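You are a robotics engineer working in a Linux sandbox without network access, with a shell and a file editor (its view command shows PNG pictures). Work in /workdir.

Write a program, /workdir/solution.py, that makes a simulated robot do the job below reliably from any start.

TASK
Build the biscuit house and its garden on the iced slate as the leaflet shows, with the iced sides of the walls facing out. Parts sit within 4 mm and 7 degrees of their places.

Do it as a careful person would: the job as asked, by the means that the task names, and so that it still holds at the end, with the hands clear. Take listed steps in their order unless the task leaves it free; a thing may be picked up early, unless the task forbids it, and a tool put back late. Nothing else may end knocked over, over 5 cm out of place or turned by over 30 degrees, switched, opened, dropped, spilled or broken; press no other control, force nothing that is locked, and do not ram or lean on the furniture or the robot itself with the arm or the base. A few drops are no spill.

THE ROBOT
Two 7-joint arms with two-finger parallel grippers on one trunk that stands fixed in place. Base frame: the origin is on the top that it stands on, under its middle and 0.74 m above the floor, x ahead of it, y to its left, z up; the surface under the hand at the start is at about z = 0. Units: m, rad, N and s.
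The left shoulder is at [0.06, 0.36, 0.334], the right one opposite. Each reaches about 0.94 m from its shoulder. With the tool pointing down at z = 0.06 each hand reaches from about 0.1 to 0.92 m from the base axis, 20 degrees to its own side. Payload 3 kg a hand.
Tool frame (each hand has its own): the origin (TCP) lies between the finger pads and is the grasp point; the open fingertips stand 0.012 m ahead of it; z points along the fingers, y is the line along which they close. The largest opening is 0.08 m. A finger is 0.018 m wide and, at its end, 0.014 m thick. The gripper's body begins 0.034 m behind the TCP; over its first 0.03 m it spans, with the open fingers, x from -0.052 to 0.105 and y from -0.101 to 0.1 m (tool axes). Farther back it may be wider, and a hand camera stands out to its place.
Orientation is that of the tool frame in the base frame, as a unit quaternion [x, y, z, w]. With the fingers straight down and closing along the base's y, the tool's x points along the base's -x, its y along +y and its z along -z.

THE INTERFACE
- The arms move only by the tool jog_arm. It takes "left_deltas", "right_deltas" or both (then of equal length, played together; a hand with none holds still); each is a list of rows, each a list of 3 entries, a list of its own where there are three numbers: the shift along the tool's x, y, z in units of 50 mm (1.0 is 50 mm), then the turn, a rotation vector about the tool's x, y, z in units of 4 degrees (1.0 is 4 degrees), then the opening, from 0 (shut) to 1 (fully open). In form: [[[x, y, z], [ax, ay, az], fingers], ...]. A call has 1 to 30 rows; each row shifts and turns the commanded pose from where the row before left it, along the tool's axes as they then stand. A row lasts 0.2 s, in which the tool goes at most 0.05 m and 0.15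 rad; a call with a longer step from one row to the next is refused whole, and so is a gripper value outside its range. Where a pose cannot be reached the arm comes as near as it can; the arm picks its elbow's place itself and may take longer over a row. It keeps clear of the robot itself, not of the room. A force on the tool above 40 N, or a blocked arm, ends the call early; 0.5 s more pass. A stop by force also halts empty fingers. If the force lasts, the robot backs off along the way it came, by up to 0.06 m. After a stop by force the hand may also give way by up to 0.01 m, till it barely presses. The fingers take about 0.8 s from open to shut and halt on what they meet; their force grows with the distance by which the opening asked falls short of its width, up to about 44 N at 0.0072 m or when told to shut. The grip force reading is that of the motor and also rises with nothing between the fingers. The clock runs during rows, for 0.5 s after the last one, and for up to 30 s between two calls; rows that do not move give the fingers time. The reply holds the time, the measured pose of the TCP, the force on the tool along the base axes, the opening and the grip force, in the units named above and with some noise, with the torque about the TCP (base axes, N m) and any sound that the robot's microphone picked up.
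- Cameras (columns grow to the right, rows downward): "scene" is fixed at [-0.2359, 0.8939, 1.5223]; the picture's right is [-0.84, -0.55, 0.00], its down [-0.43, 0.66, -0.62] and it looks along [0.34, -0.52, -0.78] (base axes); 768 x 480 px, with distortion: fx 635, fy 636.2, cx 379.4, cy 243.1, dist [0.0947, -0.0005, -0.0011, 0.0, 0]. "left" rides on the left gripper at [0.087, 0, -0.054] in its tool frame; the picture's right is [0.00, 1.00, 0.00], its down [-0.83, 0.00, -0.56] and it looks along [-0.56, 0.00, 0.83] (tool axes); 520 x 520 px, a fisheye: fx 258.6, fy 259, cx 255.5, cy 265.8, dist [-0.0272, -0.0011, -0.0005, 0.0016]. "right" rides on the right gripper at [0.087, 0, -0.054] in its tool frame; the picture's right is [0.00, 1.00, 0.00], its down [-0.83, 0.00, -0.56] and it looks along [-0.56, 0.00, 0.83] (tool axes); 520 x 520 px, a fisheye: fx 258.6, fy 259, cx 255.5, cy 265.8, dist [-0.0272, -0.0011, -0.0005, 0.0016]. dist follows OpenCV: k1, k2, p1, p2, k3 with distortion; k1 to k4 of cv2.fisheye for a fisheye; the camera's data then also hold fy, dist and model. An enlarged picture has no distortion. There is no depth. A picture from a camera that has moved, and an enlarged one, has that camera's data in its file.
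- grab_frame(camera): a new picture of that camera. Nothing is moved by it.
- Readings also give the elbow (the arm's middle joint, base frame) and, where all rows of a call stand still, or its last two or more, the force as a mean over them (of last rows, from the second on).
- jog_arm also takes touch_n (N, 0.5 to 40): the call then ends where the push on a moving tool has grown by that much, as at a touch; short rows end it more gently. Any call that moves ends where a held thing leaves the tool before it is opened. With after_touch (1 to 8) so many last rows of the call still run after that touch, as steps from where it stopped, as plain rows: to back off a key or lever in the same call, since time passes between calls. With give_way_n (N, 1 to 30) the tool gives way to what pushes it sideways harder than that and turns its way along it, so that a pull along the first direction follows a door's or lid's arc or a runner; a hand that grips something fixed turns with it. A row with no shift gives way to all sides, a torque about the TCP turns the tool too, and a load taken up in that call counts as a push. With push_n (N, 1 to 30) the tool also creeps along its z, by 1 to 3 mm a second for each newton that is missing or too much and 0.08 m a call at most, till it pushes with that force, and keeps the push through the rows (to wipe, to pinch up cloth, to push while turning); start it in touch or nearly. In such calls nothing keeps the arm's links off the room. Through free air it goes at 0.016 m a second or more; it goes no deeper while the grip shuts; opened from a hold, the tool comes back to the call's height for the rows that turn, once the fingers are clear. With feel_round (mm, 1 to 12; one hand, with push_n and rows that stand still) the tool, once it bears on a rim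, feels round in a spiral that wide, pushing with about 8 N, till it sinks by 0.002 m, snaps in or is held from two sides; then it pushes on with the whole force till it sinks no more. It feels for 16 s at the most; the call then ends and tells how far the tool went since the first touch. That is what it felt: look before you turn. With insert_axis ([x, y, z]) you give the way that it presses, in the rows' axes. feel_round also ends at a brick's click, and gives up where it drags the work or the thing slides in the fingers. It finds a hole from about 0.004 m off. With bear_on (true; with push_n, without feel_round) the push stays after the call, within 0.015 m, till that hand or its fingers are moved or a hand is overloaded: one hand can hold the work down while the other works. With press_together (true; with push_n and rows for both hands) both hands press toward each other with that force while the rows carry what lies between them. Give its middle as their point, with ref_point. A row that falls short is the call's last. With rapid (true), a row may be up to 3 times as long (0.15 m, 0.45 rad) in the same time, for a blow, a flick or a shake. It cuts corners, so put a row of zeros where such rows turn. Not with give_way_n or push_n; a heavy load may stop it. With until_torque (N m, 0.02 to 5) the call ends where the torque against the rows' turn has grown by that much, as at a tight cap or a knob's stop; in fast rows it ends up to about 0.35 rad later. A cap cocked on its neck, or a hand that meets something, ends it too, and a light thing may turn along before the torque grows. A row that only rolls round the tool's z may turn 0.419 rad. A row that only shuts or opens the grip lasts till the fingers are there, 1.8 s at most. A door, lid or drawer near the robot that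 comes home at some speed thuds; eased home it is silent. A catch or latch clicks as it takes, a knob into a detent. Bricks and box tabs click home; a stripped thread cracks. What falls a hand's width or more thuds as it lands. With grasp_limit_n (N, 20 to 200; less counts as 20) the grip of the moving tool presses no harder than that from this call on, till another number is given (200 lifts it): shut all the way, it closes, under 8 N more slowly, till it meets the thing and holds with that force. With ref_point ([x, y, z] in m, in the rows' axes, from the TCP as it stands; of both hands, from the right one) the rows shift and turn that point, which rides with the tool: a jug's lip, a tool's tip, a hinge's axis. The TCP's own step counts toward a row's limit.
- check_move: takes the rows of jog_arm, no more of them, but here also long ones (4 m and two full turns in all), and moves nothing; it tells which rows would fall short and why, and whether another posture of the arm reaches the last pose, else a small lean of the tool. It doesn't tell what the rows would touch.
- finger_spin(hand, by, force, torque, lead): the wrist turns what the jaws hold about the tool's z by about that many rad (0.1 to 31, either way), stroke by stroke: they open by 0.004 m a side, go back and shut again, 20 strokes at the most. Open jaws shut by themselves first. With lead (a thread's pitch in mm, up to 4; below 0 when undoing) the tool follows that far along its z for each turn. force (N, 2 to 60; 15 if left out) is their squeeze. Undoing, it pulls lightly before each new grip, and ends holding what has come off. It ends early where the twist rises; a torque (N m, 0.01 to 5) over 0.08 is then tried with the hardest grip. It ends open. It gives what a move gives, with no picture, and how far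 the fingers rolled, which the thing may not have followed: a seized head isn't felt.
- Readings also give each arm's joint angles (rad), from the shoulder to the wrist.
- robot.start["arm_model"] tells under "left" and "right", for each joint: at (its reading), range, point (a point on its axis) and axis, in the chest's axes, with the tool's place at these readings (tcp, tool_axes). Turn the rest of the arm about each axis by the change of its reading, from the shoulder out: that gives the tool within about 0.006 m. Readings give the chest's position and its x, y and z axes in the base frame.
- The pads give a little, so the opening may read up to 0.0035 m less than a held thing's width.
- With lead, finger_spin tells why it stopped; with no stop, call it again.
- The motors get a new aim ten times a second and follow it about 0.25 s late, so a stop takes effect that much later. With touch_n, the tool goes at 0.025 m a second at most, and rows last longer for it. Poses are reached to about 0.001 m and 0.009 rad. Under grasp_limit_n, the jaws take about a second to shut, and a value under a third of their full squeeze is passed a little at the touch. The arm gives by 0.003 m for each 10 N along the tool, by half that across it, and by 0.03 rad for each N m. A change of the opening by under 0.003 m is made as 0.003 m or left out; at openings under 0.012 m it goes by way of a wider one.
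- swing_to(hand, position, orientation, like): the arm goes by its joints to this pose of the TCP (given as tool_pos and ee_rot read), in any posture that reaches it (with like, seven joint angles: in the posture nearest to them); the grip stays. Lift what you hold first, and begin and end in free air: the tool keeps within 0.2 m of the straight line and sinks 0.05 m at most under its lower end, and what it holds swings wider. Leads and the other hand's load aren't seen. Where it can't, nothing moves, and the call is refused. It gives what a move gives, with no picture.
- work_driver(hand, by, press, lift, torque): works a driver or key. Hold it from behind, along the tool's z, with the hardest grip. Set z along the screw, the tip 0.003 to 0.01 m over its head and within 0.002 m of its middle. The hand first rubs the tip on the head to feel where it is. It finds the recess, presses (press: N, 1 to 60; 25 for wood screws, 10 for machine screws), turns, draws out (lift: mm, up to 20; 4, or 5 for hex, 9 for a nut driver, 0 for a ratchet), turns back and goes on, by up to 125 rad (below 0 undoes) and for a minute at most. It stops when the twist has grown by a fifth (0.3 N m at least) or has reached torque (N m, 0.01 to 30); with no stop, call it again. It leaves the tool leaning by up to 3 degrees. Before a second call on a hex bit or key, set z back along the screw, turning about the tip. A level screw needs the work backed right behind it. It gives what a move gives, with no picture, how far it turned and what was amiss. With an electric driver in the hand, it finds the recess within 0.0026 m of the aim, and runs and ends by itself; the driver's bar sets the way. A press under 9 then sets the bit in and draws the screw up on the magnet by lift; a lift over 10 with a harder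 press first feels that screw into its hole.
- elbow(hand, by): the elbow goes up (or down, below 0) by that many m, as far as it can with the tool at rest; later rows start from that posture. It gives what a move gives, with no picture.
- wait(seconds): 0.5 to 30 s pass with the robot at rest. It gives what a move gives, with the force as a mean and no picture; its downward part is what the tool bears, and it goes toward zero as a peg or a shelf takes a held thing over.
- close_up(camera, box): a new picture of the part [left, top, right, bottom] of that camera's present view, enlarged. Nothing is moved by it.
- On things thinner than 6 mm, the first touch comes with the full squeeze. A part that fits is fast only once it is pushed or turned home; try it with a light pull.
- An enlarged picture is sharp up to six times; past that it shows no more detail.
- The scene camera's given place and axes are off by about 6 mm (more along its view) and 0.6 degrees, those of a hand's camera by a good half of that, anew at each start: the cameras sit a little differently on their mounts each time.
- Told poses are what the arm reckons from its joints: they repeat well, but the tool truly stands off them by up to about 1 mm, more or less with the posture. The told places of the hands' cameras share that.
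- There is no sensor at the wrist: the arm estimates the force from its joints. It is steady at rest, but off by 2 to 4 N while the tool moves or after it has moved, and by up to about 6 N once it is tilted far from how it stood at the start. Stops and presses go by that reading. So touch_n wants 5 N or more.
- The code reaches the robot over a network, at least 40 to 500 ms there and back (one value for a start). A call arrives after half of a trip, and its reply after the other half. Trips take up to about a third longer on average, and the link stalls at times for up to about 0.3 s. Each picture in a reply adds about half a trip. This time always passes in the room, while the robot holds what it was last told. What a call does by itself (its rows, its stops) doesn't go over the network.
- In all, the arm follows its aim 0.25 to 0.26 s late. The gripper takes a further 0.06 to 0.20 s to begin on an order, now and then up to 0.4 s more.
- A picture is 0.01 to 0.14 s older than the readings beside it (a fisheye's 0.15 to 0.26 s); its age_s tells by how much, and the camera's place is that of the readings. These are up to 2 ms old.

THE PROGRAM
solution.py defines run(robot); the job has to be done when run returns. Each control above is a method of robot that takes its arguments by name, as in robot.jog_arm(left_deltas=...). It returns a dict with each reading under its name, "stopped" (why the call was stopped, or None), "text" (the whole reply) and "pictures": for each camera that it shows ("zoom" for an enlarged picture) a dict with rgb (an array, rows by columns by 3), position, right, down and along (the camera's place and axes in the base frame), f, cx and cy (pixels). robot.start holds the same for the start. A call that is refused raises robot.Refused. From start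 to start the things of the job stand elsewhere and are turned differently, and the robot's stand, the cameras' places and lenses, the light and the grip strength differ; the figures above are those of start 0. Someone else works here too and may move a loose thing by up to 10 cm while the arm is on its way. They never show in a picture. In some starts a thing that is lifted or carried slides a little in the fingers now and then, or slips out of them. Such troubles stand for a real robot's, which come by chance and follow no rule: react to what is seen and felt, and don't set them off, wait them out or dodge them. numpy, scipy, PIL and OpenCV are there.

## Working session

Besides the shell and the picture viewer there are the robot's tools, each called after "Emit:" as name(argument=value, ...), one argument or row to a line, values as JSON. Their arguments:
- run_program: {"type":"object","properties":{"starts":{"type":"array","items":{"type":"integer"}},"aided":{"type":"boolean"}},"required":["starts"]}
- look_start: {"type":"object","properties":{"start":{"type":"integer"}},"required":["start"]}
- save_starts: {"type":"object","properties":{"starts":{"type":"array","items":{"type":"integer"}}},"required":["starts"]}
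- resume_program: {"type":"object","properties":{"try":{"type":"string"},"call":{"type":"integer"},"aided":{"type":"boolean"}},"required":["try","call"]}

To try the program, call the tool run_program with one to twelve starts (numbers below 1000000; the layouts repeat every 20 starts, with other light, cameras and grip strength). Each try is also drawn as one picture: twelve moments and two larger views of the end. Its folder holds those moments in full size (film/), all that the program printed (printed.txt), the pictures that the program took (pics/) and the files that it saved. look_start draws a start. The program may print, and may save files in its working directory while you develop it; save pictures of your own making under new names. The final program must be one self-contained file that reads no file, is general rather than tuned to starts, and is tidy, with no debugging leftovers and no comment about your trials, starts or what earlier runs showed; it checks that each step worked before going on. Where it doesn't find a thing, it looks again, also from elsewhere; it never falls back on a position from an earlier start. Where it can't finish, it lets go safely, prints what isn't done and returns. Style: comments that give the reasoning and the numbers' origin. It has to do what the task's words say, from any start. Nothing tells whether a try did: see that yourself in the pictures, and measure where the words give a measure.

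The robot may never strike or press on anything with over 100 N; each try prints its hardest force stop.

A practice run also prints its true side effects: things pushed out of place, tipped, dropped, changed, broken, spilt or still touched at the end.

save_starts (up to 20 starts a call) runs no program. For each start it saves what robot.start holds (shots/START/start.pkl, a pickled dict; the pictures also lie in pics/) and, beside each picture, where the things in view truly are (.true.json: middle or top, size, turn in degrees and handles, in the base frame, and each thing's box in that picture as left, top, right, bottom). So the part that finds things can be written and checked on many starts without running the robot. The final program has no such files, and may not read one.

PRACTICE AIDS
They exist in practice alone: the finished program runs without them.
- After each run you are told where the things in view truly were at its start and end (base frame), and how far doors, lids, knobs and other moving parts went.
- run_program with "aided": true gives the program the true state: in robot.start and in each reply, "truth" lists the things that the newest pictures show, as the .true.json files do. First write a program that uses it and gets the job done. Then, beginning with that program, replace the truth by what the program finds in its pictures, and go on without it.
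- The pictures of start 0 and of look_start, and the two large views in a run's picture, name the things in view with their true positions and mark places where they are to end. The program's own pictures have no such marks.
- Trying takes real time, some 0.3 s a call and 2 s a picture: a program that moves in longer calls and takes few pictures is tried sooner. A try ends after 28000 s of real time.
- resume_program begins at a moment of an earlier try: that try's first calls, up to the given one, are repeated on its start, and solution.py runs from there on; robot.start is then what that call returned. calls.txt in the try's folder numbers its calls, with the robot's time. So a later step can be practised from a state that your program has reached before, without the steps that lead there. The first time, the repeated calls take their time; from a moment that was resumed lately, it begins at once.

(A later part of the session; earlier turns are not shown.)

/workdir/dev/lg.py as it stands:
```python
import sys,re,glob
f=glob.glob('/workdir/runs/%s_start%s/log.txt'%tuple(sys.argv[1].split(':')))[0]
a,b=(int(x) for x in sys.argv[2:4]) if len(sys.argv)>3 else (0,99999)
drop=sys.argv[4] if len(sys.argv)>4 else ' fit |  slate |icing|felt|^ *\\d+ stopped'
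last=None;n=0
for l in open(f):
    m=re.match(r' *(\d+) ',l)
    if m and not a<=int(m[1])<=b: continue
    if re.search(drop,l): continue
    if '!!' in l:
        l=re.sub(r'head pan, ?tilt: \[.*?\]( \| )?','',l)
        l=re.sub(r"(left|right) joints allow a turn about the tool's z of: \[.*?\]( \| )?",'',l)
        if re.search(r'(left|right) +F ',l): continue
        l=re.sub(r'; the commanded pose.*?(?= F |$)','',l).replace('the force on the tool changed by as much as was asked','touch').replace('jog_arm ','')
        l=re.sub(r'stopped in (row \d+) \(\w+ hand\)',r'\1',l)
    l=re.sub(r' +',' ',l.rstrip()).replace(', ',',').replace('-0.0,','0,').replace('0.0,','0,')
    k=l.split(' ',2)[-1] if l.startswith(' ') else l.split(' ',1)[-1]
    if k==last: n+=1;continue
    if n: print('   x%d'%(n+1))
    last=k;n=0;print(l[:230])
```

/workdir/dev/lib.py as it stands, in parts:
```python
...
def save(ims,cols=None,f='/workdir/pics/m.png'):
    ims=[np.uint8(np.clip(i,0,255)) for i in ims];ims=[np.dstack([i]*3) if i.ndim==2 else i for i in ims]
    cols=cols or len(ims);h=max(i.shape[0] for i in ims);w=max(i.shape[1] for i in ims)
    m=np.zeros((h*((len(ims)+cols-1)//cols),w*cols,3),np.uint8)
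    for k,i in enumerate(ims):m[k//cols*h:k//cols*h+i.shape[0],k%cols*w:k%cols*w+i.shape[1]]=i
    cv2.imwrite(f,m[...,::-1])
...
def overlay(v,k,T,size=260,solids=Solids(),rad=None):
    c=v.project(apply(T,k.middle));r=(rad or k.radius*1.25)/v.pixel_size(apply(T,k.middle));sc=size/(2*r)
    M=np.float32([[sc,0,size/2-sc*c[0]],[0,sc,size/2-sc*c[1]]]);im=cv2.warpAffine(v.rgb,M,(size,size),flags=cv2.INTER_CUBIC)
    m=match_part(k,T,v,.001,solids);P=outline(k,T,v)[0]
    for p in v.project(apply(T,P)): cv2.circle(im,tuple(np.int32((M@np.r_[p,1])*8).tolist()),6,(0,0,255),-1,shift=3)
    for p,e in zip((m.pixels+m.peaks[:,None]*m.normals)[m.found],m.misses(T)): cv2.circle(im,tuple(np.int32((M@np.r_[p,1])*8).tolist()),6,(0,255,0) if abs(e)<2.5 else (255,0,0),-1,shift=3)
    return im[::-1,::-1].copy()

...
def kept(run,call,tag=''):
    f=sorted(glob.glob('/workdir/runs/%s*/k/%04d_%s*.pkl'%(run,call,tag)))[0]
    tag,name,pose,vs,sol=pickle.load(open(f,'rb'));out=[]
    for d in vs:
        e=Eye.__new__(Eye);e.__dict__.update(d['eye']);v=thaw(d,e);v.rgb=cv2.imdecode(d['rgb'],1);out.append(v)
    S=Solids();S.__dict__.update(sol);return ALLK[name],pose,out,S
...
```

Emit:
run_program(
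  starts=[120,121,122,123,124,126,130,133,136,137,125,128],
)

```text
start 120: the program ran to its end; ended at 1604 s after 907 calls; force stops 0; side effects: none; picture: runs/043_start120/film.png
truly, at the start (base frame, m): iced slate middle [0.339, -0.046, 0.014], turned -84.0 degrees; door gable middle [0.395, 0.302, 0.054], turned -90.0 degrees; biscuit wall middle [0.395, 0.173, 0.036], turned -90.0 degrees; biscuit roof middle [0.42, -0.265, 0.031], turned -90.0 degrees; biscuit fence middle [0.325, 0.338, 0.026], turned -90.0 degrees; round window gable middle [0.46, 0.302, 0.054], turned -90.0 degrees; biscuit wall middle [0.46, 0.173, 0.036], turned -90.0 degrees; biscuit roof middle [0.42, -0.36, 0.031], turned -90.0 degrees; biscuit fence middle [0.325, 0.258, 0.026], turned -90.0 degrees; wafer roll middle [0.259, 0.295, 0.024], turned 0.0 degrees; sugar snowman middle [0.264, 0.192, 0.034], turned 148.0 degrees; chocolate stick middle [0.46, -0.445, 0.046], turned -90.0 degrees; large star biscuit middle [0.28, -0.26, 0.016], turned -90.0 degrees; medium star biscuit middle [0.28, -0.393, 0.016], turned -90.0 degrees; small star biscuit middle [0.28, -0.332, 0.016], turned -90.0 degrees; tiny star biscuit middle [0.211, -0.532, 0.006], turned -131.0 degrees
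truly, at the end (base frame, m): iced slate middle [0.339, -0.046, 0.014], turned -84.0 degrees; door gable middle [0.311, -0.006, 0.06], turned -84.0 degrees; biscuit wall middle [0.355, 0.045, 0.042], turned -174.0 degrees; biscuit roof middle [0.358, 0.038, 0.094], turned 96.0 degrees; biscuit fence middle [0.26, -0.058, 0.032], turned 95.0 degrees; round window gable middle [0.41, 0.004, 0.06], turned 95.0 degrees; biscuit wall middle [0.365, -0.048, 0.042], turned 6.0 degrees; biscuit roof middle [0.364, -0.04, 0.094], turned -84.0 degrees; biscuit fence middle [0.251, 0.035, 0.032], turned 96.0 degrees; wafer roll middle [0.36, -0.001, 0.112], turned 96.0 degrees; sugar snowman middle [0.285, -0.137, 0.04], turned 55.0 degrees; large star biscuit middle [0.377, -0.132, 0.034], turned 157.0 degrees; medium star biscuit middle [0.377, -0.132, 0.045], turned -86.0 degrees; small star biscuit middle [0.378, -0.133, 0.056], turned -144.0 degrees; tiny star biscuit middle [0.376, -0.132, 0.067], turned 95.0 degrees; meringue tip middle [0.377, -0.132, 0.089], turned 96.0 degrees

start 121: the program ran to its end; ended at 1652 s after 993 calls; force stops 0; side effects: house snowman on the floor; picture: runs/043_start121/film.png
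truly, at the start (base frame, m): iced slate middle [0.332, -0.046, 0.014], turned -100.0 degrees; door gable middle [0.395, 0.302, 0.054], turned -90.0 degrees; biscuit wall middle [0.395, 0.173, 0.036], turned -90.0 degrees; biscuit roof middle [0.42, -0.265, 0.031], turned -90.0 degrees; biscuit fence middle [0.325, 0.338, 0.026], turned -90.0 degrees; round window gable middle [0.46, 0.302, 0.054], turned -90.0 degrees; biscuit wall middle [0.46, 0.173, 0.036], turned -90.0 degrees; biscuit roof middle [0.42, -0.36, 0.031], turned -90.0 degrees; biscuit fence middle [0.325, 0.258, 0.026], turned -90.0 degrees; wafer roll middle [0.259, 0.295, 0.024], turned 0.0 degrees; sugar snowman middle [0.16, 0.254, 0.024], turned 111.0 degrees; chocolate stick middle [0.46, -0.445, 0.046], turned -90.0 degrees; large star biscuit middle [0.395, -0.449, 0.016], turned -169.0 degrees; medium star biscuit middle [0.238, -0.528, 0.006], turned 179.0 degrees; small star biscuit middle [0.258, -0.34, 0.016], turned 176.0 degrees; tiny star biscuit middle [0.28, -0.45, 0.016], turned -90.0 degrees
truly, at the end (base frame, m): iced slate middle [0.332, -0.046, 0.014], turned -100.0 degrees; door gable middle [0.315, -0.001, 0.06], turned -100.0 degrees; biscuit wall middle [0.372, 0.037, 0.042], turned 170.0 degrees; biscuit roof middle [0.372, 0.029, 0.094], turned 80.0 degrees; biscuit fence middle [0.252, -0.035, 0.032], turned 79.0 degrees; round window gable middle [0.415, -0.019, 0.06], turned 80.0 degrees; biscuit wall middle [0.357, -0.056, 0.042], turned -10.0 degrees; biscuit roof middle [0.357, -0.048, 0.094], turned 80.0 degrees; biscuit fence middle [0.269, 0.055, 0.032], turned 80.0 degrees; wafer roll middle [0.365, -0.01, 0.112], turned 80.0 degrees; sugar snowman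 middle [0.365, 1.676, -0.727], turned 44.0 degrees; large star biscuit middle [0.345, -0.141, 0.034], turned -101.0 degrees; medium star biscuit middle [0.346, -0.139, 0.045], turned 79.0 degrees; small star biscuit middle [0.345, -0.14, 0.056], turned 143.0 degrees; tiny star biscuit middle [0.345, -0.139, 0.067], turned -158.0 degrees; meringue tip middle [0.344, -0.14, 0.089], turned 147.0 degrees
Looking again: the snowman slipped out of the fingers.
Looking again: no snowman was found.
Looking again: no snowman was found.
Stopped: no snowman was found.
Not done: the snowman is not in its place.

start 122: the program ran to its end; ended at 1341 s after 735 calls; force stops 0; side effects: none; picture: runs/043_start122/film.png
truly, at the start (base frame, m): iced slate middle [0.279, -0.038, 0.014], turned 95.0 degrees; door gable middle [0.395, 0.302, 0.054], turned -90.0 degrees; biscuit wall middle [0.395, 0.173, 0.036], turned -90.0 degrees; biscuit roof middle [0.42, -0.265, 0.031], turned -90.0 degrees; biscuit fence middle [0.325, 0.338, 0.026], turned -90.0 degrees; round window gable middle [0.46, 0.302, 0.054], turned -90.0 degrees; biscuit wall middle [0.46, 0.173, 0.036], turned -90.0 degrees; biscuit roof middle [0.42, -0.36, 0.031], turned -90.0 degrees; biscuit fence middle [0.325, 0.258, 0.026], turned -90.0 degrees; wafer roll middle [0.259, 0.295, 0.024], turned 0.0 degrees; sugar snowman middle [0.17, 0.259, 0.024], turned 124.0 degrees; chocolate stick middle [0.46, -0.445, 0.046], turned -90.0 degrees; large star biscuit middle [0.289, -0.237, 0.016], turned 88.0 degrees; medium star biscuit middle [0.28, -0.393, 0.016], turned -90.0 degrees; small star biscuit middle [0.28, -0.332, 0.016], turned -90.0 degrees; tiny star biscuit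 middle [0.256, -0.534, 0.006], turned -76.0 degrees
truly, at the end (base frame, m): iced slate middle [0.279, -0.038, 0.014], turned 95.0 degrees; door gable middle [0.307, -0.078, 0.06], turned 95.0 degrees; biscuit wall middle [0.261, -0.128, 0.042], turned 4.0 degrees; biscuit roof middle [0.259, -0.121, 0.094], turned 95.0 degrees; biscuit fence middle [0.358, -0.027, 0.032], turned -85.0 degrees; round window gable middle [0.206, -0.086, 0.06], turned -85.0 degrees; biscuit wall middle [0.253, -0.035, 0.042], turned -175.0 degrees; biscuit roof middle [0.253, -0.043, 0.094], turned -85.0 degrees; biscuit fence middle [0.366, -0.119, 0.032], turned -86.0 degrees; wafer roll middle [0.257, -0.082, 0.112], turned 95.0 degrees; sugar snowman middle [0.334, 0.051, 0.04], turned -143.0 degrees; large star biscuit middle [0.243, 0.049, 0.034], turned -85.0 degrees; medium star biscuit middle [0.243, 0.049, 0.045], turned 33.0 degrees; small star biscuit middle [0.242, 0.049, 0.056], turned -25.0 degrees; tiny star biscuit middle [0.242, 0.049, 0.067], turned -146.0 degrees; meringue tip middle [0.242, 0.05, 0.089], turned -43.0 degrees

start 123: the program ran to its end; ended at 1432 s after 890 calls; force stops 0; side effects: none; picture: runs/043_start123/film.png
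truly, at the start (base frame, m): iced slate middle [0.344, 0.045, 0.014], turned -92.0 degrees; door gable middle [0.393, 0.395, 0.054], turned -92.0 degrees; biscuit wall middle [0.388, 0.267, 0.036], turned -92.0 degrees; biscuit roof middle [0.42, -0.165, 0.031], turned -90.0 degrees; biscuit fence middle [0.324, 0.434, 0.026], turned -92.0 degrees; round window gable middle [0.458, 0.393, 0.054], turned -92.0 degrees; biscuit wall middle [0.453, 0.264, 0.036], turned -92.0 degrees; biscuit roof middle [0.42, -0.26, 0.031], turned -90.0 degrees; biscuit fence middle [0.321, 0.354, 0.026], turned -92.0 degrees; wafer roll middle [0.256, 0.394, 0.024], turned -2.0 degrees; sugar snowman middle [0.35, 0.31, 0.034], turned -4.0 degrees; chocolate stick middle [0.46, -0.345, 0.046], turned -90.0 degrees; large star biscuit middle [0.281, -0.138, 0.016], turned -73.0 degrees; medium star biscuit middle [0.28, -0.293, 0.016], turned -90.0 degrees; small star biscuit middle [0.28, -0.232, 0.016], turned -90.0 degrees; tiny star biscuit middle [0.26, -0.351, 0.016], turned -147.0 degrees
truly, at the end (base frame, m): iced slate middle [0.344, 0.045, 0.014], turned -92.0 degrees; door gable middle [0.321, 0.088, 0.06], turned -92.0 degrees; biscuit wall middle [0.375, 0.132, 0.042], turned 178.0 degrees; biscuit roof middle [0.372, 0.125, 0.094], turned -92.0 degrees; biscuit fence middle [0.264, 0.045, 0.032], turned 88.0 degrees; round window gable middle [0.422, 0.083, 0.06], turned 88.0 degrees; biscuit wall middle [0.37, 0.04, 0.042], turned -2.0 degrees; biscuit roof middle [0.37, 0.046, 0.094], turned -92.0 degrees; biscuit fence middle [0.267, 0.136, 0.032], turned 87.0 degrees; wafer roll middle [0.372, 0.086, 0.112], turned -92.0 degrees; sugar snowman middle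 [0.278, -0.037, 0.04], turned 28.0 degrees; large star biscuit middle [0.369, -0.046, 0.034], turned 149.0 degrees; medium star biscuit middle [0.37, -0.046, 0.045], turned -151.0 degrees; small star biscuit middle [0.37, -0.046, 0.056], turned -151.0 degrees; tiny star biscuit middle [0.369, -0.047, 0.067], turned 147.0 degrees; meringue tip middle [0.371, -0.046, 0.089], turned 21.0 degrees
Looking again: the roof slipped out of the fingers.

start 124: the program ran to its end; ended at 1360 s after 830 calls; force stops 0; side effects: house front broken; picture: runs/043_start124/film.png
truly, at the start (base frame, m): iced slate middle [0.322, 0.051, 0.014], turned -23.0 degrees; door gable middle [0.39, 0.401, 0.054], turned -92.0 degrees; biscuit wall middle [0.387, 0.272, 0.036], turned -92.0 degrees; biscuit roof middle [0.42, -0.165, 0.031], turned -90.0 degrees; biscuit fence middle [0.321, 0.439, 0.026], turned -92.0 degrees; round window gable middle [0.455, 0.399, 0.054], turned -92.0 degrees; biscuit wall middle [0.452, 0.27, 0.036], turned -92.0 degrees; biscuit roof middle [0.42, -0.26, 0.031], turned -90.0 degrees; biscuit fence middle [0.319, 0.359, 0.026], turned -92.0 degrees; wafer roll middle [0.254, 0.397, 0.024], turned -2.0 degrees; sugar snowman middle [0.222, 0.284, 0.034], turned 10.0 degrees; chocolate stick middle [0.46, -0.345, 0.046], turned -90.0 degrees; large star biscuit middle [0.28, -0.16, 0.016], turned -90.0 degrees; medium star biscuit middle [0.28, -0.293, 0.016], turned -90.0 degrees; small star biscuit middle [0.28, -0.232, 0.016], turned -90.0 degrees; tiny star biscuit middle [0.28, -0.35, 0.016], turned -90.0 degrees
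truly, at the end (base frame, m): iced slate middle [0.322, 0.051, 0.014], turned -23.0 degrees; door gable middle [0.267, 0.047, 0.058], turned -22.0 degrees; biscuit wall middle [0.25, 0.109, 0.042], turned -113.0 degrees; biscuit roof middle [0.398, 0.003, 0.044], turned 178.0 degrees; biscuit fence middle [0.323, 0.439, 0.026], turned -91.0 degrees; round window gable middle [0.312, 0.138, 0.06], turned 158.0 degrees; biscuit wall middle [0.336, 0.074, 0.042], turned 67.0 degrees; biscuit roof middle [0.438, -0.026, 0.027], turned 56.0 degrees; biscuit fence middle [0.321, 0.359, 0.026], turned -92.0 degrees; wafer roll middle [0.256, 0.397, 0.024], turned -1.0 degrees; sugar snowman middle [0.223, 0.284, 0.034], turned 10.0 degrees; chocolate stick middle [0.46, -0.345, 0.046], turned -90.0 degrees; large star biscuit middle [0.28, -0.16, 0.016], turned -90.0 degrees; small star biscuit middle [0.28, -0.232, 0.016], turned -90.0 degrees; roof board middle [0.36, -0.25, 0.012], turned -90.0 degrees; wall board middle [0.356, 0.35, 0.011], turned -91.0 degrees
Looking again: the door gable slipped out of the fingers.
Looking again: the roof slipped out of the fingers.
Looking again: the roof did not stay in its place.
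Looking again: the roof did not stay in its place.
Looking again: the roof did not stay in its place.
dev cap

start 126: the program ran to its end; ended at 1000 s after 588 calls; force stops 0; side effects: none; picture: runs/043_start126/film.png
truly, at the start (base frame, m): iced slate middle [0.333, 0.065, 0.014], turned -92.0 degrees; door gable middle [0.395, 0.402, 0.054], turned -90.0 degrees; biscuit wall middle [0.395, 0.273, 0.036], turned -90.0 degrees; biscuit roof middle [0.42, -0.165, 0.031], turned -90.0 degrees; biscuit fence middle [0.325, 0.438, 0.026], turned -90.0 degrees; round window gable middle [0.46, 0.402, 0.054], turned -90.0 degrees; biscuit wall middle [0.46, 0.273, 0.036], turned -90.0 degrees; biscuit roof middle [0.42, -0.26, 0.031], turned -90.0 degrees; biscuit fence middle [0.325, 0.358, 0.026], turned -90.0 degrees; wafer roll middle [0.259, 0.395, 0.024], turned 0.0 degrees; sugar snowman middle [0.32, 0.499, 0.024], turned -10.0 degrees; chocolate stick middle [0.46, -0.345, 0.046], turned -90.0 degrees; large star biscuit middle [0.284, -0.123, 0.016], turned 92.0 degrees; medium star biscuit middle [0.28, -0.293, 0.016], turned -90.0 degrees; small star biscuit middle [0.265, -0.231, 0.016], turned 146.0 degrees; tiny star biscuit middle [0.28, -0.35, 0.016], turned -90.0 degrees
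truly, at the end (base frame, m): iced slate middle [0.333, 0.065, 0.014], turned -92.0 degrees; door gable middle [0.309, 0.107, 0.06], turned -91.0 degrees; biscuit wall middle [0.36, 0.153, 0.042], turned 178.0 degrees; biscuit roof middle [0.361, 0.145, 0.094], turned 89.0 degrees; biscuit fence middle [0.325, 0.438, 0.026], turned -90.0 degrees; round window gable middle [0.41, 0.105, 0.06], turned 89.0 degrees; biscuit wall middle [0.359, 0.059, 0.042], turned -2.0 degrees; biscuit roof middle [0.358, 0.067, 0.094], turned -91.0 degrees; biscuit fence middle [0.326, 0.358, 0.026], turned -90.0 degrees; wafer roll middle [0.26, 0.353, 0.024], turned -6.0 degrees; sugar snowman middle [0.45, -0.421, 0.024], turned 55.0 degrees; chocolate stick middle [0.46, -0.345, 0.046], turned -90.0 degrees; large star biscuit middle [0.284, -0.123, 0.016], turned 92.0 degrees; medium star biscuit middle [0.28, -0.293, 0.016], turned -90.0 degrees; small star biscuit middle [0.265, -0.231, 0.016], turned 146.0 degrees; tiny star biscuit middle [0.28, -0.35, 0.016], turned -90.0 degrees
Looking again: the wafer roll slipped out of the fingers.
Looking again: no grasp suits the wafer roll.
Looking again: no grasp suits the wafer roll.
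Stopped: no grasp suits the wafer roll.
Not done: the wafer roll is not in its place.
Not done: the chocolate stick is not in its place.
Not done: the large star is not in its place.
Not done: the medium star is not in its place.
Not done: the small star is not in its place.
Not done: the tiny star is not in its place.
Not done: the meringue tip is not in its place.
Not done: the fence is not in its place.
Not done: the fence is not in its place.
Not done: the snowman is not in its place.

start 130: the program ran to its end; ended at 1901 s after 1012 calls; force stops 0; side effects: none; picture: runs/043_start130/film.png
truly, at the start (base frame, m): iced slate middle [0.266, 0.06, 0.014], turned -22.0 degrees; door gable middle [0.395, 0.402, 0.054], turned -90.0 degrees; biscuit wall middle [0.395, 0.273, 0.036], turned -90.0 degrees; biscuit roof middle [0.42, -0.165, 0.031], turned -90.0 degrees; biscuit fence middle [0.325, 0.438, 0.026], turned -90.0 degrees; round window gable middle [0.46, 0.402, 0.054], turned -90.0 degrees; biscuit wall middle [0.46, 0.273, 0.036], turned -90.0 degrees; biscuit roof middle [0.42, -0.26, 0.031], turned -90.0 degrees; biscuit fence middle [0.325, 0.358, 0.026], turned -90.0 degrees; wafer roll middle [0.259, 0.395, 0.024], turned 0.0 degrees; sugar snowman middle [0.35, 0.278, 0.034], turned -5.0 degrees; chocolate stick middle [0.46, -0.345, 0.046], turned -90.0 degrees; large star biscuit middle [0.28, -0.16, 0.016], turned -90.0 degrees; medium star biscuit middle [0.28, -0.293, 0.016], turned -90.0 degrees; small star biscuit middle [0.28, -0.232, 0.016], turned -90.0 degrees; tiny star biscuit middle [0.28, -0.418, 0.006], turned -46.0 degrees
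truly, at the end (base frame, m): iced slate middle [0.266, 0.06, 0.014], turned -22.0 degrees; door gable middle [0.218, 0.053, 0.06], turned -22.0 degrees; biscuit wall middle [0.28, 0.083, 0.042], turned 69.0 degrees; biscuit roof middle [0.273, 0.085, 0.094], turned -22.0 degrees; biscuit fence middle [0.328, 0.437, 0.026], turned -90.0 degrees; round window gable middle [0.255, 0.146, 0.06], turned 159.0 degrees; biscuit roof middle [0.2, 0.114, 0.094], turned 158.0 degrees; biscuit fence middle [0.154, 0.018, 0.032], turned 159.0 degrees; wafer roll middle [0.237, 0.1, 0.112], turned 158.0 degrees; sugar snowman middle [0.351, 0.277, 0.034], turned -5.0 degrees; large star biscuit middle [0.361, 0.055, 0.034], turned -84.0 degrees; medium star biscuit middle [0.361, 0.055, 0.045], turned -141.0 degrees; small star biscuit middle [0.361, 0.054, 0.056], turned -152.0 degrees; tiny star biscuit middle [0.36, 0.053, 0.067], turned -91.0 degrees; meringue tip middle [0.36, 0.054, 0.089], turned 158.0 degrees; wall board middle [0.363, 0.349, 0.011], turned -90.0 degrees
Looking again: the fence has shifted in the fingers.
Looking again: the fence is no longer where it was seen.
Looking again: the fence is no longer where it was seen.
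Looking again: the fence is no longer where it was seen.
Looking again: the fence is no longer where it was seen.
dev cap

start 133: the program ran to its end; ended at 2050 s after 1133 calls; force stops 0; side effects: none; picture: runs/043_start133/film.png
truly, at the start (base frame, m): iced slate middle [0.292, 0.06, 0.014], turned 1.0 degrees; door gable middle [0.395, 0.402, 0.054], turned -90.0 degrees; biscuit wall middle [0.395, 0.273, 0.036], turned -90.0 degrees; biscuit roof middle [0.42, -0.165, 0.031], turned -90.0 degrees; biscuit fence middle [0.325, 0.438, 0.026], turned -90.0 degrees; round window gable middle [0.46, 0.402, 0.054], turned -90.0 degrees; biscuit wall middle [0.46, 0.273, 0.036], turned -90.0 degrees; biscuit roof middle [0.42, -0.26, 0.031], turned -90.0 degrees; biscuit fence middle [0.325, 0.358, 0.026], turned -90.0 degrees; wafer roll middle [0.259, 0.395, 0.024], turned 0.0 degrees; sugar snowman middle [0.307, 0.501, 0.024], turned 80.0 degrees; chocolate stick middle [0.46, -0.345, 0.046], turned -90.0 degrees; large star biscuit middle [0.265, -0.117, 0.015], turned -157.0 degrees; medium star biscuit middle [0.28, -0.293, 0.016], turned -90.0 degrees; small star biscuit middle [0.28, -0.232, 0.016], turned -90.0 degrees; tiny star biscuit middle [0.263, -0.424, 0.006], turned 55.0 degrees
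truly, at the end (base frame, m): iced slate middle [0.292, 0.06, 0.014], turned 1.0 degrees; door gable middle [0.25, 0.035, 0.06], turned 2.0 degrees; biscuit roof middle [0.21, 0.084, 0.094], turned 1.0 degrees; biscuit fence middle [0.207, -0.022, 0.032], turned -179.0 degrees; round window gable middle [0.248, 0.135, 0.06], turned -179.0 degrees; biscuit roof middle [0.288, 0.086, 0.094], turned 1.0 degrees; biscuit fence middle [0.297, -0.02, 0.032], turned -179.0 degrees; wafer roll middle [0.249, 0.085, 0.112], turned -179.0 degrees; sugar snowman middle [0.379, 0.0, 0.04], turned 103.0 degrees; large star biscuit middle [0.381, 0.093, 0.034], turned -59.0 degrees; medium star biscuit middle [0.381, 0.093, 0.045], turned -178.0 degrees; small star biscuit middle [0.381, 0.093, 0.056], turned -119.0 degrees; tiny star biscuit middle [0.381, 0.093, 0.067], turned 61.0 degrees; meringue tip middle [0.381, 0.093, 0.089], turned 87.0 degrees; open biscuit bag middle [0.294, -0.601, 0.121], turned -92.0 degrees; bag sealer power button middle [0.525, -0.605, 0.14], slid to -0.0 (shut 0.0, open 0.004)
truly, parts that move: bag sealer power button slides from 0 (shut) to 4 (open) mm: -0 at the start, -0 to -0 on the way, -0 at the end
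Looking again: the meringue tip slipped out of the fingers.

start 136: the program ran to its end; ended at 1422 s after 886 calls; force stops 0; side effects: house star medium is still touched; picture: runs/043_start136/film.png
truly, at the start (base frame, m): iced slate middle [0.264, 0.073, 0.014], turned 12.0 degrees; door gable middle [0.395, 0.402, 0.054], turned -90.0 degrees; biscuit wall middle [0.395, 0.273, 0.036], turned -90.0 degrees; biscuit roof middle [0.42, -0.165, 0.031], turned -90.0 degrees; biscuit fence middle [0.325, 0.438, 0.026], turned -90.0 degrees; round window gable middle [0.46, 0.402, 0.054], turned -90.0 degrees; biscuit wall middle [0.46, 0.273, 0.036], turned -90.0 degrees; biscuit roof middle [0.42, -0.26, 0.031], turned -90.0 degrees; biscuit fence middle [0.325, 0.358, 0.026], turned -90.0 degrees; wafer roll middle [0.259, 0.395, 0.024], turned 0.0 degrees; sugar snowman middle [0.189, 0.28, 0.024], turned 28.0 degrees; chocolate stick middle [0.46, -0.345, 0.046], turned -90.0 degrees; large star biscuit middle [0.251, -0.139, 0.016], turned -161.0 degrees; medium star biscuit middle [0.28, -0.293, 0.016], turned -90.0 degrees; small star biscuit middle [0.28, -0.232, 0.016], turned -90.0 degrees; tiny star biscuit middle [0.279, -0.368, 0.016], turned -130.0 degrees
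truly, at the end (base frame, m): iced slate middle [0.264, 0.073, 0.014], turned 12.0 degrees; door gable middle [0.229, 0.041, 0.06], turned 12.0 degrees; biscuit wall middle [0.264, 0.1, 0.042], turned 101.0 degrees; biscuit roof middle [0.257, 0.098, 0.094], turned 12.0 degrees; biscuit fence middle [0.325, 0.438, 0.026], turned -90.0 degrees; round window gable middle [0.208, 0.139, 0.06], turned -168.0 degrees; biscuit roof middle [0.18, 0.084, 0.094], turned 12.0 degrees; biscuit fence middle [0.325, 0.358, 0.026], turned -90.0 degrees; wafer roll middle [0.218, 0.091, 0.112], turned -168.0 degrees; sugar snowman middle [0.189, 0.28, 0.024], turned 28.0 degrees; chocolate stick middle [0.349, 0.117, 0.052], turned -10.0 degrees; large star biscuit middle [0.348, 0.12, 0.034], turned -104.0 degrees; medium star biscuit middle [0.347, 0.12, 0.096], turned -107.0 degrees; small star biscuit middle [0.28, -0.232, 0.016], turned -90.0 degrees; tiny star biscuit middle [0.279, -0.368, 0.016], turned -130.0 degrees; meringue tip middle [0.319, -0.203, 0.027], turned 1.0 degrees
Looking again: the roof slipped out of the fingers.
Looking again: the large star slipped out of the fingers.
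Looking again: the medium star does not go into its place.
Looking again: the medium star does not go into its place.
Looking again: the medium star does not go into its place.
dev cap

start 137: the program ran to its end; ended at 996 s after 551 calls; force stops 0; side effects: none; picture: runs/043_start137/film.png
truly, at the start (base frame, m): iced slate middle [0.281, -0.042, 0.014], turned -168.0 degrees; door gable middle [0.345, 0.302, 0.054], turned -90.0 degrees; biscuit wall middle [0.345, 0.173, 0.036], turned -90.0 degrees; biscuit roof middle [0.37, -0.265, 0.031], turned -90.0 degrees; biscuit fence middle [0.275, 0.338, 0.026], turned -90.0 degrees; round window gable middle [0.41, 0.302, 0.054], turned -90.0 degrees; biscuit wall middle [0.41, 0.173, 0.036], turned -90.0 degrees; biscuit roof middle [0.37, -0.36, 0.031], turned -90.0 degrees; biscuit fence middle [0.275, 0.258, 0.026], turned -90.0 degrees; wafer roll middle [0.209, 0.295, 0.024], turned 0.0 degrees; sugar snowman middle [0.153, 0.225, 0.024], turned 91.0 degrees; chocolate stick middle [0.41, -0.445, 0.046], turned -90.0 degrees; large star biscuit middle [0.233, -0.23, 0.016], turned -113.0 degrees; medium star biscuit middle [0.23, -0.393, 0.016], turned -90.0 degrees; small star biscuit middle [0.23, -0.332, 0.016], turned -90.0 degrees; tiny star biscuit middle [0.23, -0.45, 0.016], turned -90.0 degrees
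truly, at the end (base frame, m): iced slate middle [0.281, -0.042, 0.014], turned -168.0 degrees; door gable middle [0.317, -0.01, 0.06], turned -168.0 degrees; biscuit wall middle [0.282, -0.068, 0.042], turned -78.0 degrees; biscuit roof middle [0.37, -0.265, 0.031], turned -90.0 degrees; biscuit fence middle [0.273, 0.344, 0.026], turned -89.0 degrees; round window gable middle [0.338, -0.108, 0.06], turned 12.0 degrees; biscuit wall middle [0.314, 0.094, 0.01], turned 11.0 degrees; biscuit roof middle [0.37, -0.36, 0.031], turned -90.0 degrees; biscuit fence middle [0.274, 0.264, 0.026], turned -89.0 degrees; wafer roll middle [0.207, 0.3, 0.024], turned 1.0 degrees; sugar snowman middle [0.153, 0.225, 0.024], turned 91.0 degrees; chocolate stick middle [0.41, -0.445, 0.046], turned -90.0 degrees; large star biscuit middle [0.233, -0.23, 0.016], turned -113.0 degrees; medium star biscuit middle [0.23, -0.393, 0.016], turned -90.0 degrees; small star biscuit middle [0.23, -0.332, 0.016], turned -90.0 degrees; tiny star biscuit middle [0.23, -0.45, 0.016], turned -90.0 degrees
Looking again: the wall slipped out of the fingers.
Looking again: the wall slipped out of the fingers.
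Looking again: no grasp suits the wall.
Looking again: no grasp suits the wall.
Stopped: no grasp suits the wall.
dev cap

start 125: the program ran to its end; ended at 1361 s after 874 calls; force stops 0; side effects: house star medium is still touched; picture: runs/043_start125/film.png
truly, at the start (base frame, m): iced slate middle [0.339, -0.048, 0.014], turned 91.0 degrees; door gable middle [0.395, 0.302, 0.054], turned -90.0 degrees; biscuit wall middle [0.395, 0.173, 0.036], turned -90.0 degrees; biscuit roof middle [0.42, -0.265, 0.031], turned -90.0 degrees; biscuit fence middle [0.325, 0.338, 0.026], turned -90.0 degrees; round window gable middle [0.46, 0.302, 0.054], turned -90.0 degrees; biscuit wall middle [0.46, 0.173, 0.036], turned -90.0 degrees; biscuit roof middle [0.42, -0.36, 0.031], turned -90.0 degrees; biscuit fence middle [0.325, 0.258, 0.026], turned -90.0 degrees; wafer roll middle [0.259, 0.295, 0.024], turned 0.0 degrees; sugar snowman middle [0.243, 0.164, 0.034], turned 28.0 degrees; chocolate stick middle [0.46, -0.445, 0.046], turned -90.0 degrees; large star biscuit middle [0.266, -0.25, 0.016], turned -73.0 degrees; medium star biscuit middle [0.28, -0.393, 0.016], turned -90.0 degrees; small star biscuit middle [0.264, -0.323, 0.016], turned -147.0 degrees; tiny star biscuit middle [0.235, -0.529, 0.006], turned -132.0 degrees
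truly, at the end (base frame, m): iced slate middle [0.339, -0.048, 0.014], turned 91.0 degrees; door gable middle [0.364, -0.089, 0.06], turned 91.0 degrees; biscuit roof middle [0.314, -0.129, 0.094], turned 91.0 degrees; biscuit fence middle [0.325, 0.338, 0.026], turned -90.0 degrees; round window gable middle [0.264, -0.091, 0.06], turned -89.0 degrees; biscuit wall middle [0.313, -0.043, 0.042], turned -179.0 degrees; biscuit roof middle [0.314, -0.051, 0.094], turned -89.0 degrees; biscuit fence middle [0.325, 0.258, 0.026], turned -90.0 degrees; wafer roll middle [0.314, -0.09, 0.112], turned 91.0 degrees; sugar snowman middle [0.243, 0.164, 0.034], turned 28.0 degrees; chocolate stick middle [0.306, 0.046, 0.052], turned 38.0 degrees; large star biscuit middle [0.308, 0.043, 0.034], turned -29.0 degrees; medium star biscuit middle [0.308, 0.041, 0.097], turned -29.0 degrees; small star biscuit middle [0.264, -0.323, 0.016], turned -147.0 degrees; tiny star biscuit middle [0.235, -0.529, 0.006], turned -132.0 degrees; meringue tip middle [0.421, -0.467, 0.027], turned -59.0 degrees
Looking again: the medium star does not go into its place.
Looking again: the medium star does not go into its place.
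Looking again: the medium star does not go into its place.
Looking again: the medium star does not go into its place.
Looking again: the medium star does not go into its place.
dev cap

start 128: the program ran to its end; ended at 1720 s after 926 calls; force stops 0; side effects: none; picture: runs/043_start128/film.png
truly, at the start (base frame, m): iced slate middle [0.359, 0.054, 0.014], turned -100.0 degrees; door gable middle [0.395, 0.402, 0.054], turned -90.0 degrees; biscuit wall middle [0.395, 0.273, 0.036], turned -90.0 degrees; biscuit roof middle [0.42, -0.165, 0.031], turned -90.0 degrees; biscuit fence middle [0.325, 0.438, 0.026], turned -90.0 degrees; round window gable middle [0.46, 0.402, 0.054], turned -90.0 degrees; biscuit wall middle [0.46, 0.273, 0.036], turned -90.0 degrees; biscuit roof middle [0.42, -0.26, 0.031], turned -90.0 degrees; biscuit fence middle [0.325, 0.358, 0.026], turned -90.0 degrees; wafer roll middle [0.259, 0.395, 0.024], turned 0.0 degrees; sugar snowman middle [0.319, 0.26, 0.034], turned -177.0 degrees; chocolate stick middle [0.46, -0.345, 0.046], turned -90.0 degrees; large star biscuit middle [0.304, -0.154, 0.016], turned 167.0 degrees; medium star biscuit middle [0.212, -0.448, 0.006], turned -43.0 degrees; small star biscuit middle [0.28, -0.232, 0.016], turned -90.0 degrees; tiny star biscuit middle [0.269, -0.347, 0.016], turned -123.0 degrees
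truly, at the end (base frame, m): iced slate middle [0.359, 0.054, 0.014], turned -100.0 degrees; door gable middle [0.342, 0.1, 0.06], turned -100.0 degrees; biscuit wall middle [0.401, 0.137, 0.042], turned 170.0 degrees; biscuit roof middle [0.398, 0.13, 0.094], turned 80.0 degrees; biscuit fence middle [0.279, 0.064, 0.032], turned 80.0 degrees; round window gable middle [0.441, 0.082, 0.06], turned 80.0 degrees; biscuit wall middle [0.384, 0.045, 0.042], turned -10.0 degrees; biscuit roof middle [0.384, 0.053, 0.094], turned -100.0 degrees; biscuit fence middle [0.295, 0.155, 0.032], turned 80.0 degrees; wafer roll middle [0.391, 0.091, 0.112], turned -100.0 degrees; sugar snowman middle [0.283, -0.019, 0.04], turned 82.0 degrees; large star biscuit middle [0.373, -0.039, 0.034], turned 80.0 degrees; medium star biscuit middle [0.372, -0.041, 0.045], turned 140.0 degrees; small star biscuit middle [0.373, -0.04, 0.056], turned -159.0 degrees; tiny star biscuit middle [0.373, -0.039, 0.067], turned -101.0 degrees; meringue tip middle [0.372, -0.04, 0.089], turned -54.0 degrees
```

```bash
cd /workdir; export OMP_NUM_THREADS=1; for s in 125 136; do n=$(grep "FILL chocolate" runs/043_start$s/log.txt | head -1| awk '{print $1}'); python dev/lg.py 043:$s $n $((n+260)) 'slate|exact|remeasure|held|pinch|fallen|gable|roof|roll|fit |stopped|loose|watcher|FILL' | cut -c1-130 | head -32; echo; done
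```

```text
 394 PLAN chocolate stick right 0.1 [-0.0 0.0 61.5 90.0 155.9 -0.0]
 400 confirm chocolate stick 0.85 1.0 [0.2 0.1 -0.1 -0.1 -0.1 0.2]
 403 grip 0.0077 0.008 [-0.1 -0.2 0.4 0.1 -0.1 0.1]
 422 seated chocolate stick [0.8 -0.8 -0.6 -0.1 -0.0 -0.3]
 427 JUDGE chocolate stick [0.2 0.1 -0.8 -1.0 -1.0 30.0] [0.0012 0.0253] True
 427 PLAN large star left 3.04 [0.0 0.0 14.0 155.9 90.0 -0.0]
 435 confirm large star 0.81 1.0 [1.2 -0.2 0.7 -0.6 0.5 -0.1]
 439 grip 0.0464 0.049305 [0.3 -0.2 0.0 0.0 0.5 -0.3]
 453 stick 0.93 [-0.1 0.6 71.9]
 458 seated large star [0.4 0.6 0.1 0.3 -0.1 -0.1]
 463 JUDGE large star [1.4 0.6 -1.1 -0.1 0.1 -58.9] [0.0019 0.0201] True
 463 PLAN medium star right 1.77 [1.1 -1.9 17.0 -71.6 -124.0 -26.1]
 466 confirm medium star 0.82 1.0 [-0.2 0.3 0.2 -0.1 -0.1 0.0]
 471 grip 0.0382 0.0410875 [-0.2 0.3 -0.1 0.1 -0.1 -0.2]
 485 stick 0.05 [-1.4 1. 71.2]
 492 seated medium star [0.5 0.5 42.9 -8.3 -2.7 -2.5]
 496 stick 0.18 [-1.4 1. 71.2]
 503 seated medium star [-0.5 0.7 43.4 -6.5 -1.7 -4.1]
 507 stick 0.17 [-1.4 1. 71.2]
 511 seated medium star [1.0 0.1 43.6 -0.4 0.3 -0.6]
 518 stick 0.32 [-0.1 -0.2 72. ]
 522 seated medium star [-1.0 -0.6 41.7 -0.3 -0.5 0.0]
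 523 TROUBLE the medium star does not go into its place
 535 JUDGE large star [1.1 0.7 -1.1 -0.1 0.2 -59.3] [0.0017 0.0126] True
 547 stick 0.0 [-1.4 1. 71.2]
 554 seated medium star [-0.4 0.9 43.9 -0.3 0.1 0.1]
 558 stick 0.0 [-1.4 1. 71.2]
 564 seated medium star [-1.3 0.4 43.3 -0.5 -0.3 0.0]
 568 stick 0.0 [-1.4 1. 71.2]
 575 seated medium star [0.3 1.1 42.9 -0.2 -0.3 -0.1]
 579 stick 0.0 [-1.4 1. 71.2]
 585 seated medium star [-1.4 -0.6 42.5 -0.2 0.2 -0.4]

 502 PLAN chocolate stick right 0.14 [0.0 -0.0 61.5 -155.9 90.0 0.0]
 505 confirm chocolate stick 0.54 1.0 [0.5 0.4 0.0 -0.1 -0.1 -0.5]
 511 grip 0.0078 0.008 [0.2 -0.4 -0.4 0.1 0.1 -0.0]
 532 seated chocolate stick [0.4 -0.5 0.1 -0.4 -0.1 -0.3]
 537 JUDGE chocolate stick [0.0 0.2 -1.3 0.6 -0.3 60.0] [0.0013 0.0107] True
 537 PLAN large star left 1.41 [0.3 0.5 15.4 151.1 87.3 -13.2]
 544 confirm large star 0.8 1.0 [0.6 0.6 0.3 -0.5 0.2 -0.3]
 547 grip 0.0465 0.049305 [-0.2 -0.1 -0.3 0.1 0.3 0.1]
 549 SLIP at jog_arm left [251.8 -137.1 216.2 134.2 109.5 -11.6] other [340.8 -513.6 403.0 43.9 172.1 -0.7] clock 906.5
 549 TROUBLE the large star slipped out of the fingers
 565 JUDGE chocolate stick [0.5 -0.1 -0.9 -0.0 -0.4 60.0] [0.001 0.0064] True
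 599 PLAN large star left 1.45 [1.2 -0.0 16.4 -0.0 -160.0 -0.0]
 606 confirm large star 0.83 1.0 [0.2 0.5 0.8 0.1 -0.8 -0.4]
 609 grip 0.0462 0.049305 [0.5 -0.5 0.8 0.4 0.2 -0.2]
 621 stick 0.91 [ 0.9 -0. 70.6]
 629 seated large star [0.3 -0.5 -0.1 -0.1 0.1 0.3]
 634 JUDGE large star [1.0 -1.0 -0.9 0.3 0.2 4.4] [0.0017 0.0772] True
 634 PLAN medium star left 1.8 [1.2 -0.0 16.4 -177.3 0.0 31.3]
 642 confirm medium star 0.75 1.0 [-0.3 -0.3 0.5 -0.1 0.4 -0.0]
 647 grip 0.0372 0.0410875 [-0.1 0.4 -0.1 0.2 -0.0 0.3]
 660 stick 0.52 [ 3.8 -0.5 68.9]
 667 seated medium star [4.1 -1.1 43.0 -0.6 3.0 -0.5]
 671 stick 0.54 [ 3.6 -0.6 68.9]
 678 seated medium star [4.4 -1.2 43.1 -0.3 3.0 0.8]
 682 stick 0.57 [ 3.6 -0.8 69. ]
 689 seated medium star [4.4 -1.5 42.9 0.0 2.8 0.9]
 693 stick 0.57 [ 3.6 -0.9 69.1]
 699 seated medium star [3.5 -2.1 42.8 -0.3 -0.1 -0.4]
 700 TROUBLE the medium star does not go into its place
 715 JUDGE large star [0.9 -1.1 -1.1 0.0 0.1 4.4] [0.0018 0.076 ] True
 728 stick 0.63 [ 3.7 -0.9 68.9]
 735 seated medium star [4.2 -0.7 43.2 -0.3 -0.1 -0.7]
```

```bash
cd /workdir && export OMP_NUM_THREADS=1; sed -n 59,66p dev/lib.py; sed -n 85,90p dev/lib.py; cat > /tmp/g.py <<'EOF'
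import sys;sys.path.insert(0,'/workdir/dev')
from lib import *
ims=[]
for R,c in (('043_start125',453),('043_start125',485),('043_start136',621),('043_start136',660)):
    k,T,vs,S=kept(R,c,'stick');ims+=[overlay(v,k,T,330,S,rad=.07) for v in vs]
save(ims,4)
EOF
python /tmp/g.py; for d in runs/031_* runs/043_*; do echo ${d:5} $(grep "^ *[0-9]*  stick " $d/log.txt | head -5 | tr -d '[]' | awk '{printf "%s(%s,%s) ",$3,$4,$5}'); done
```

```text
def overlay(v,k,T,size=260,solids=Solids(),rad=None):
    c=v.project(apply(T,k.middle));r=(rad or k.radius*1.25)/v.pixel_size(apply(T,k.middle));sc=size/(2*r)
    M=np.float32([[sc,0,size/2-sc*c[0]],[0,sc,size/2-sc*c[1]]]);im=cv2.warpAffine(v.rgb,M,(size,size),flags=cv2.INTER_CUBIC)
    m=match_part(k,T,v,.001,solids);P=outline(k,T,v)[0]
    for p in v.project(apply(T,P)): cv2.circle(im,tuple(np.int32((M@np.r_[p,1])*8).tolist()),6,(0,0,255),-1,shift=3)
    for p,e in zip((m.pixels+m.peaks[:,None]*m.normals)[m.found],m.misses(T)): cv2.circle(im,tuple(np.int32((M@np.r_[p,1])*8).tolist()),6,(0,255,0) if abs(e)<2.5 else (255,0,0),-1,shift=3)
    return im[::-1,::-1].copy()

def kept(run,call,tag=''):
    f=sorted(glob.glob('/workdir/runs/%s*/k/%04d_%s*.pkl'%(run,call,tag)))[0]
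    tag,name,pose,vs,sol=pickle.load(open(f,'rb'));out=[]
    for d in vs:
        e=Eye.__new__(Eye);e.__dict__.update(d['eye']);v=thaw(d,e);v.rgb=cv2.imdecode(d['rgb'],1);out.append(v)
    S=Solids();S.__dict__.update(sol);return ALLK[name],pose,out,S
031_start101 0.96(1.3,0.5) 0.9(-1.3,-2.6) 0.82(-0.6,0.8) 0.92(0.1,1.1) 0.98(-1.4,-1.)
031_start105 0.96(0.1,-0.3) 0.87(2.1,-1.2) 0.9(0.6,-3.1) 0.94(2.1,-1.1) 0.92(2.,-1.1)
031_start107 0.92(1.9,-0.3) 0.98(-0.4,1.9) 0.95(-0.2,0.2) 1.0(-2.6,-1.6) 0.94(-0.2,-0.5)
031_start108 0.89(-1.2,-0.3) 0.87(-0.3,0.4) 0.83(0.2,-0.3) 0.93(0.5,-0.) 1.0(0.1,0.5)
031_start109 0.81(-1.4,1.6) 0.52(4.,-5.6) 0.75(-0.9,-2.4) 0.36(-1.5,-0.5) 0.68(-2.1,1.4)
031_start111 0.99(1.,-0.5) 1.0(-0.,-1.8) 1.0(0.2,-1.4) 1.0(-0.4,-2.2) 0.92(0.1,0.1)
031_start112 0.89(0.,0.6) 0.79(0.7,0.) 0.98(0.3,0.2) 1.0(-0.6,-1.8) 0.71(-0.5,-1.4)
031_start114 0.89(0.3,1.7) 0.9(-2.1,-0.9) 0.95(0.7,0.8) 0.96(0.3,1.) 1.0(-1.7,-0.7)
031_start115 0.97(0.8,2.2) 0.82(2.4,2.6) 0.92(1.2,0.3) 0.97(-0.2,-0.) 0.87(0.1,1.1)
031_start117
031_start118 0.85(-1.8,-0.1) 0.97(0.2,0.1) 0.9(0.4,-4.6) 0.91(0.6,-0.2) 0.87(0.5,0.)
031_start119 0.88(-1.2,-0.) 0.98(0.2,2.2) 0.89(0.8,0.2) 1.0(0.8,0.2) 1.0(-1.5,0.3)
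043_start120 0.95(0.9,0.4) 0.98(0.3,-0.3) 0.98(0.4,-0.4) 0.97(0.5,0.) 0.93(0.2,-0.3)
043_start121 0.78(0.1,0.3) 0.87(-0.,0.1) 0.87(-2.2,1.4) 0.98(-0.6,0.3) 0.96(-0.6,0.3)
043_start122 0.73(0.1,-0.5) 0.98(0.,0.1) 1.0(0.,0.) 0.89(0.1,-0.2) 1.0(0.1,0.1)
043_start123 0.94(0.1,-0.4) 0.96(-0.2,-0.2) 0.99(-0.3,-0.3) 0.95(0.,-0.) 0.91(0.1,-0.4)
043_start124
043_start125 0.93(-0.1,0.6) 0.05(-1.4,1.) 0.18(-1.4,1.) 0.17(-1.4,1.) 0.32(-0.1,-0.2)
043_start126
043_start128 0.89(0.2,-0.6) 0.91(-0.2,0.3) 0.89(2.8,-0.4) 0.99(0.8,-0.1) 1.0(0.4,0.6)
043_start130 0.92(-0.6,0.3) 0.91(-0.2,0.6) 0.93(0.1,-0.1) 0.95(0.1,-0.6) 0.98(1.4,-1.8)
043_start133 0.94(-0.,0.) 0.87(0.1,0.4) 0.89(0.,1.1) 0.84(-0.2,0.1) 0.98(0.2,0.8)
043_start136 0.91(0.9,-0.) 0.52(3.8,-0.5) 0.54(3.6,-0.6) 0.57(3.6,-0.8) 0.57(3.6,-0.9)
043_start137
```

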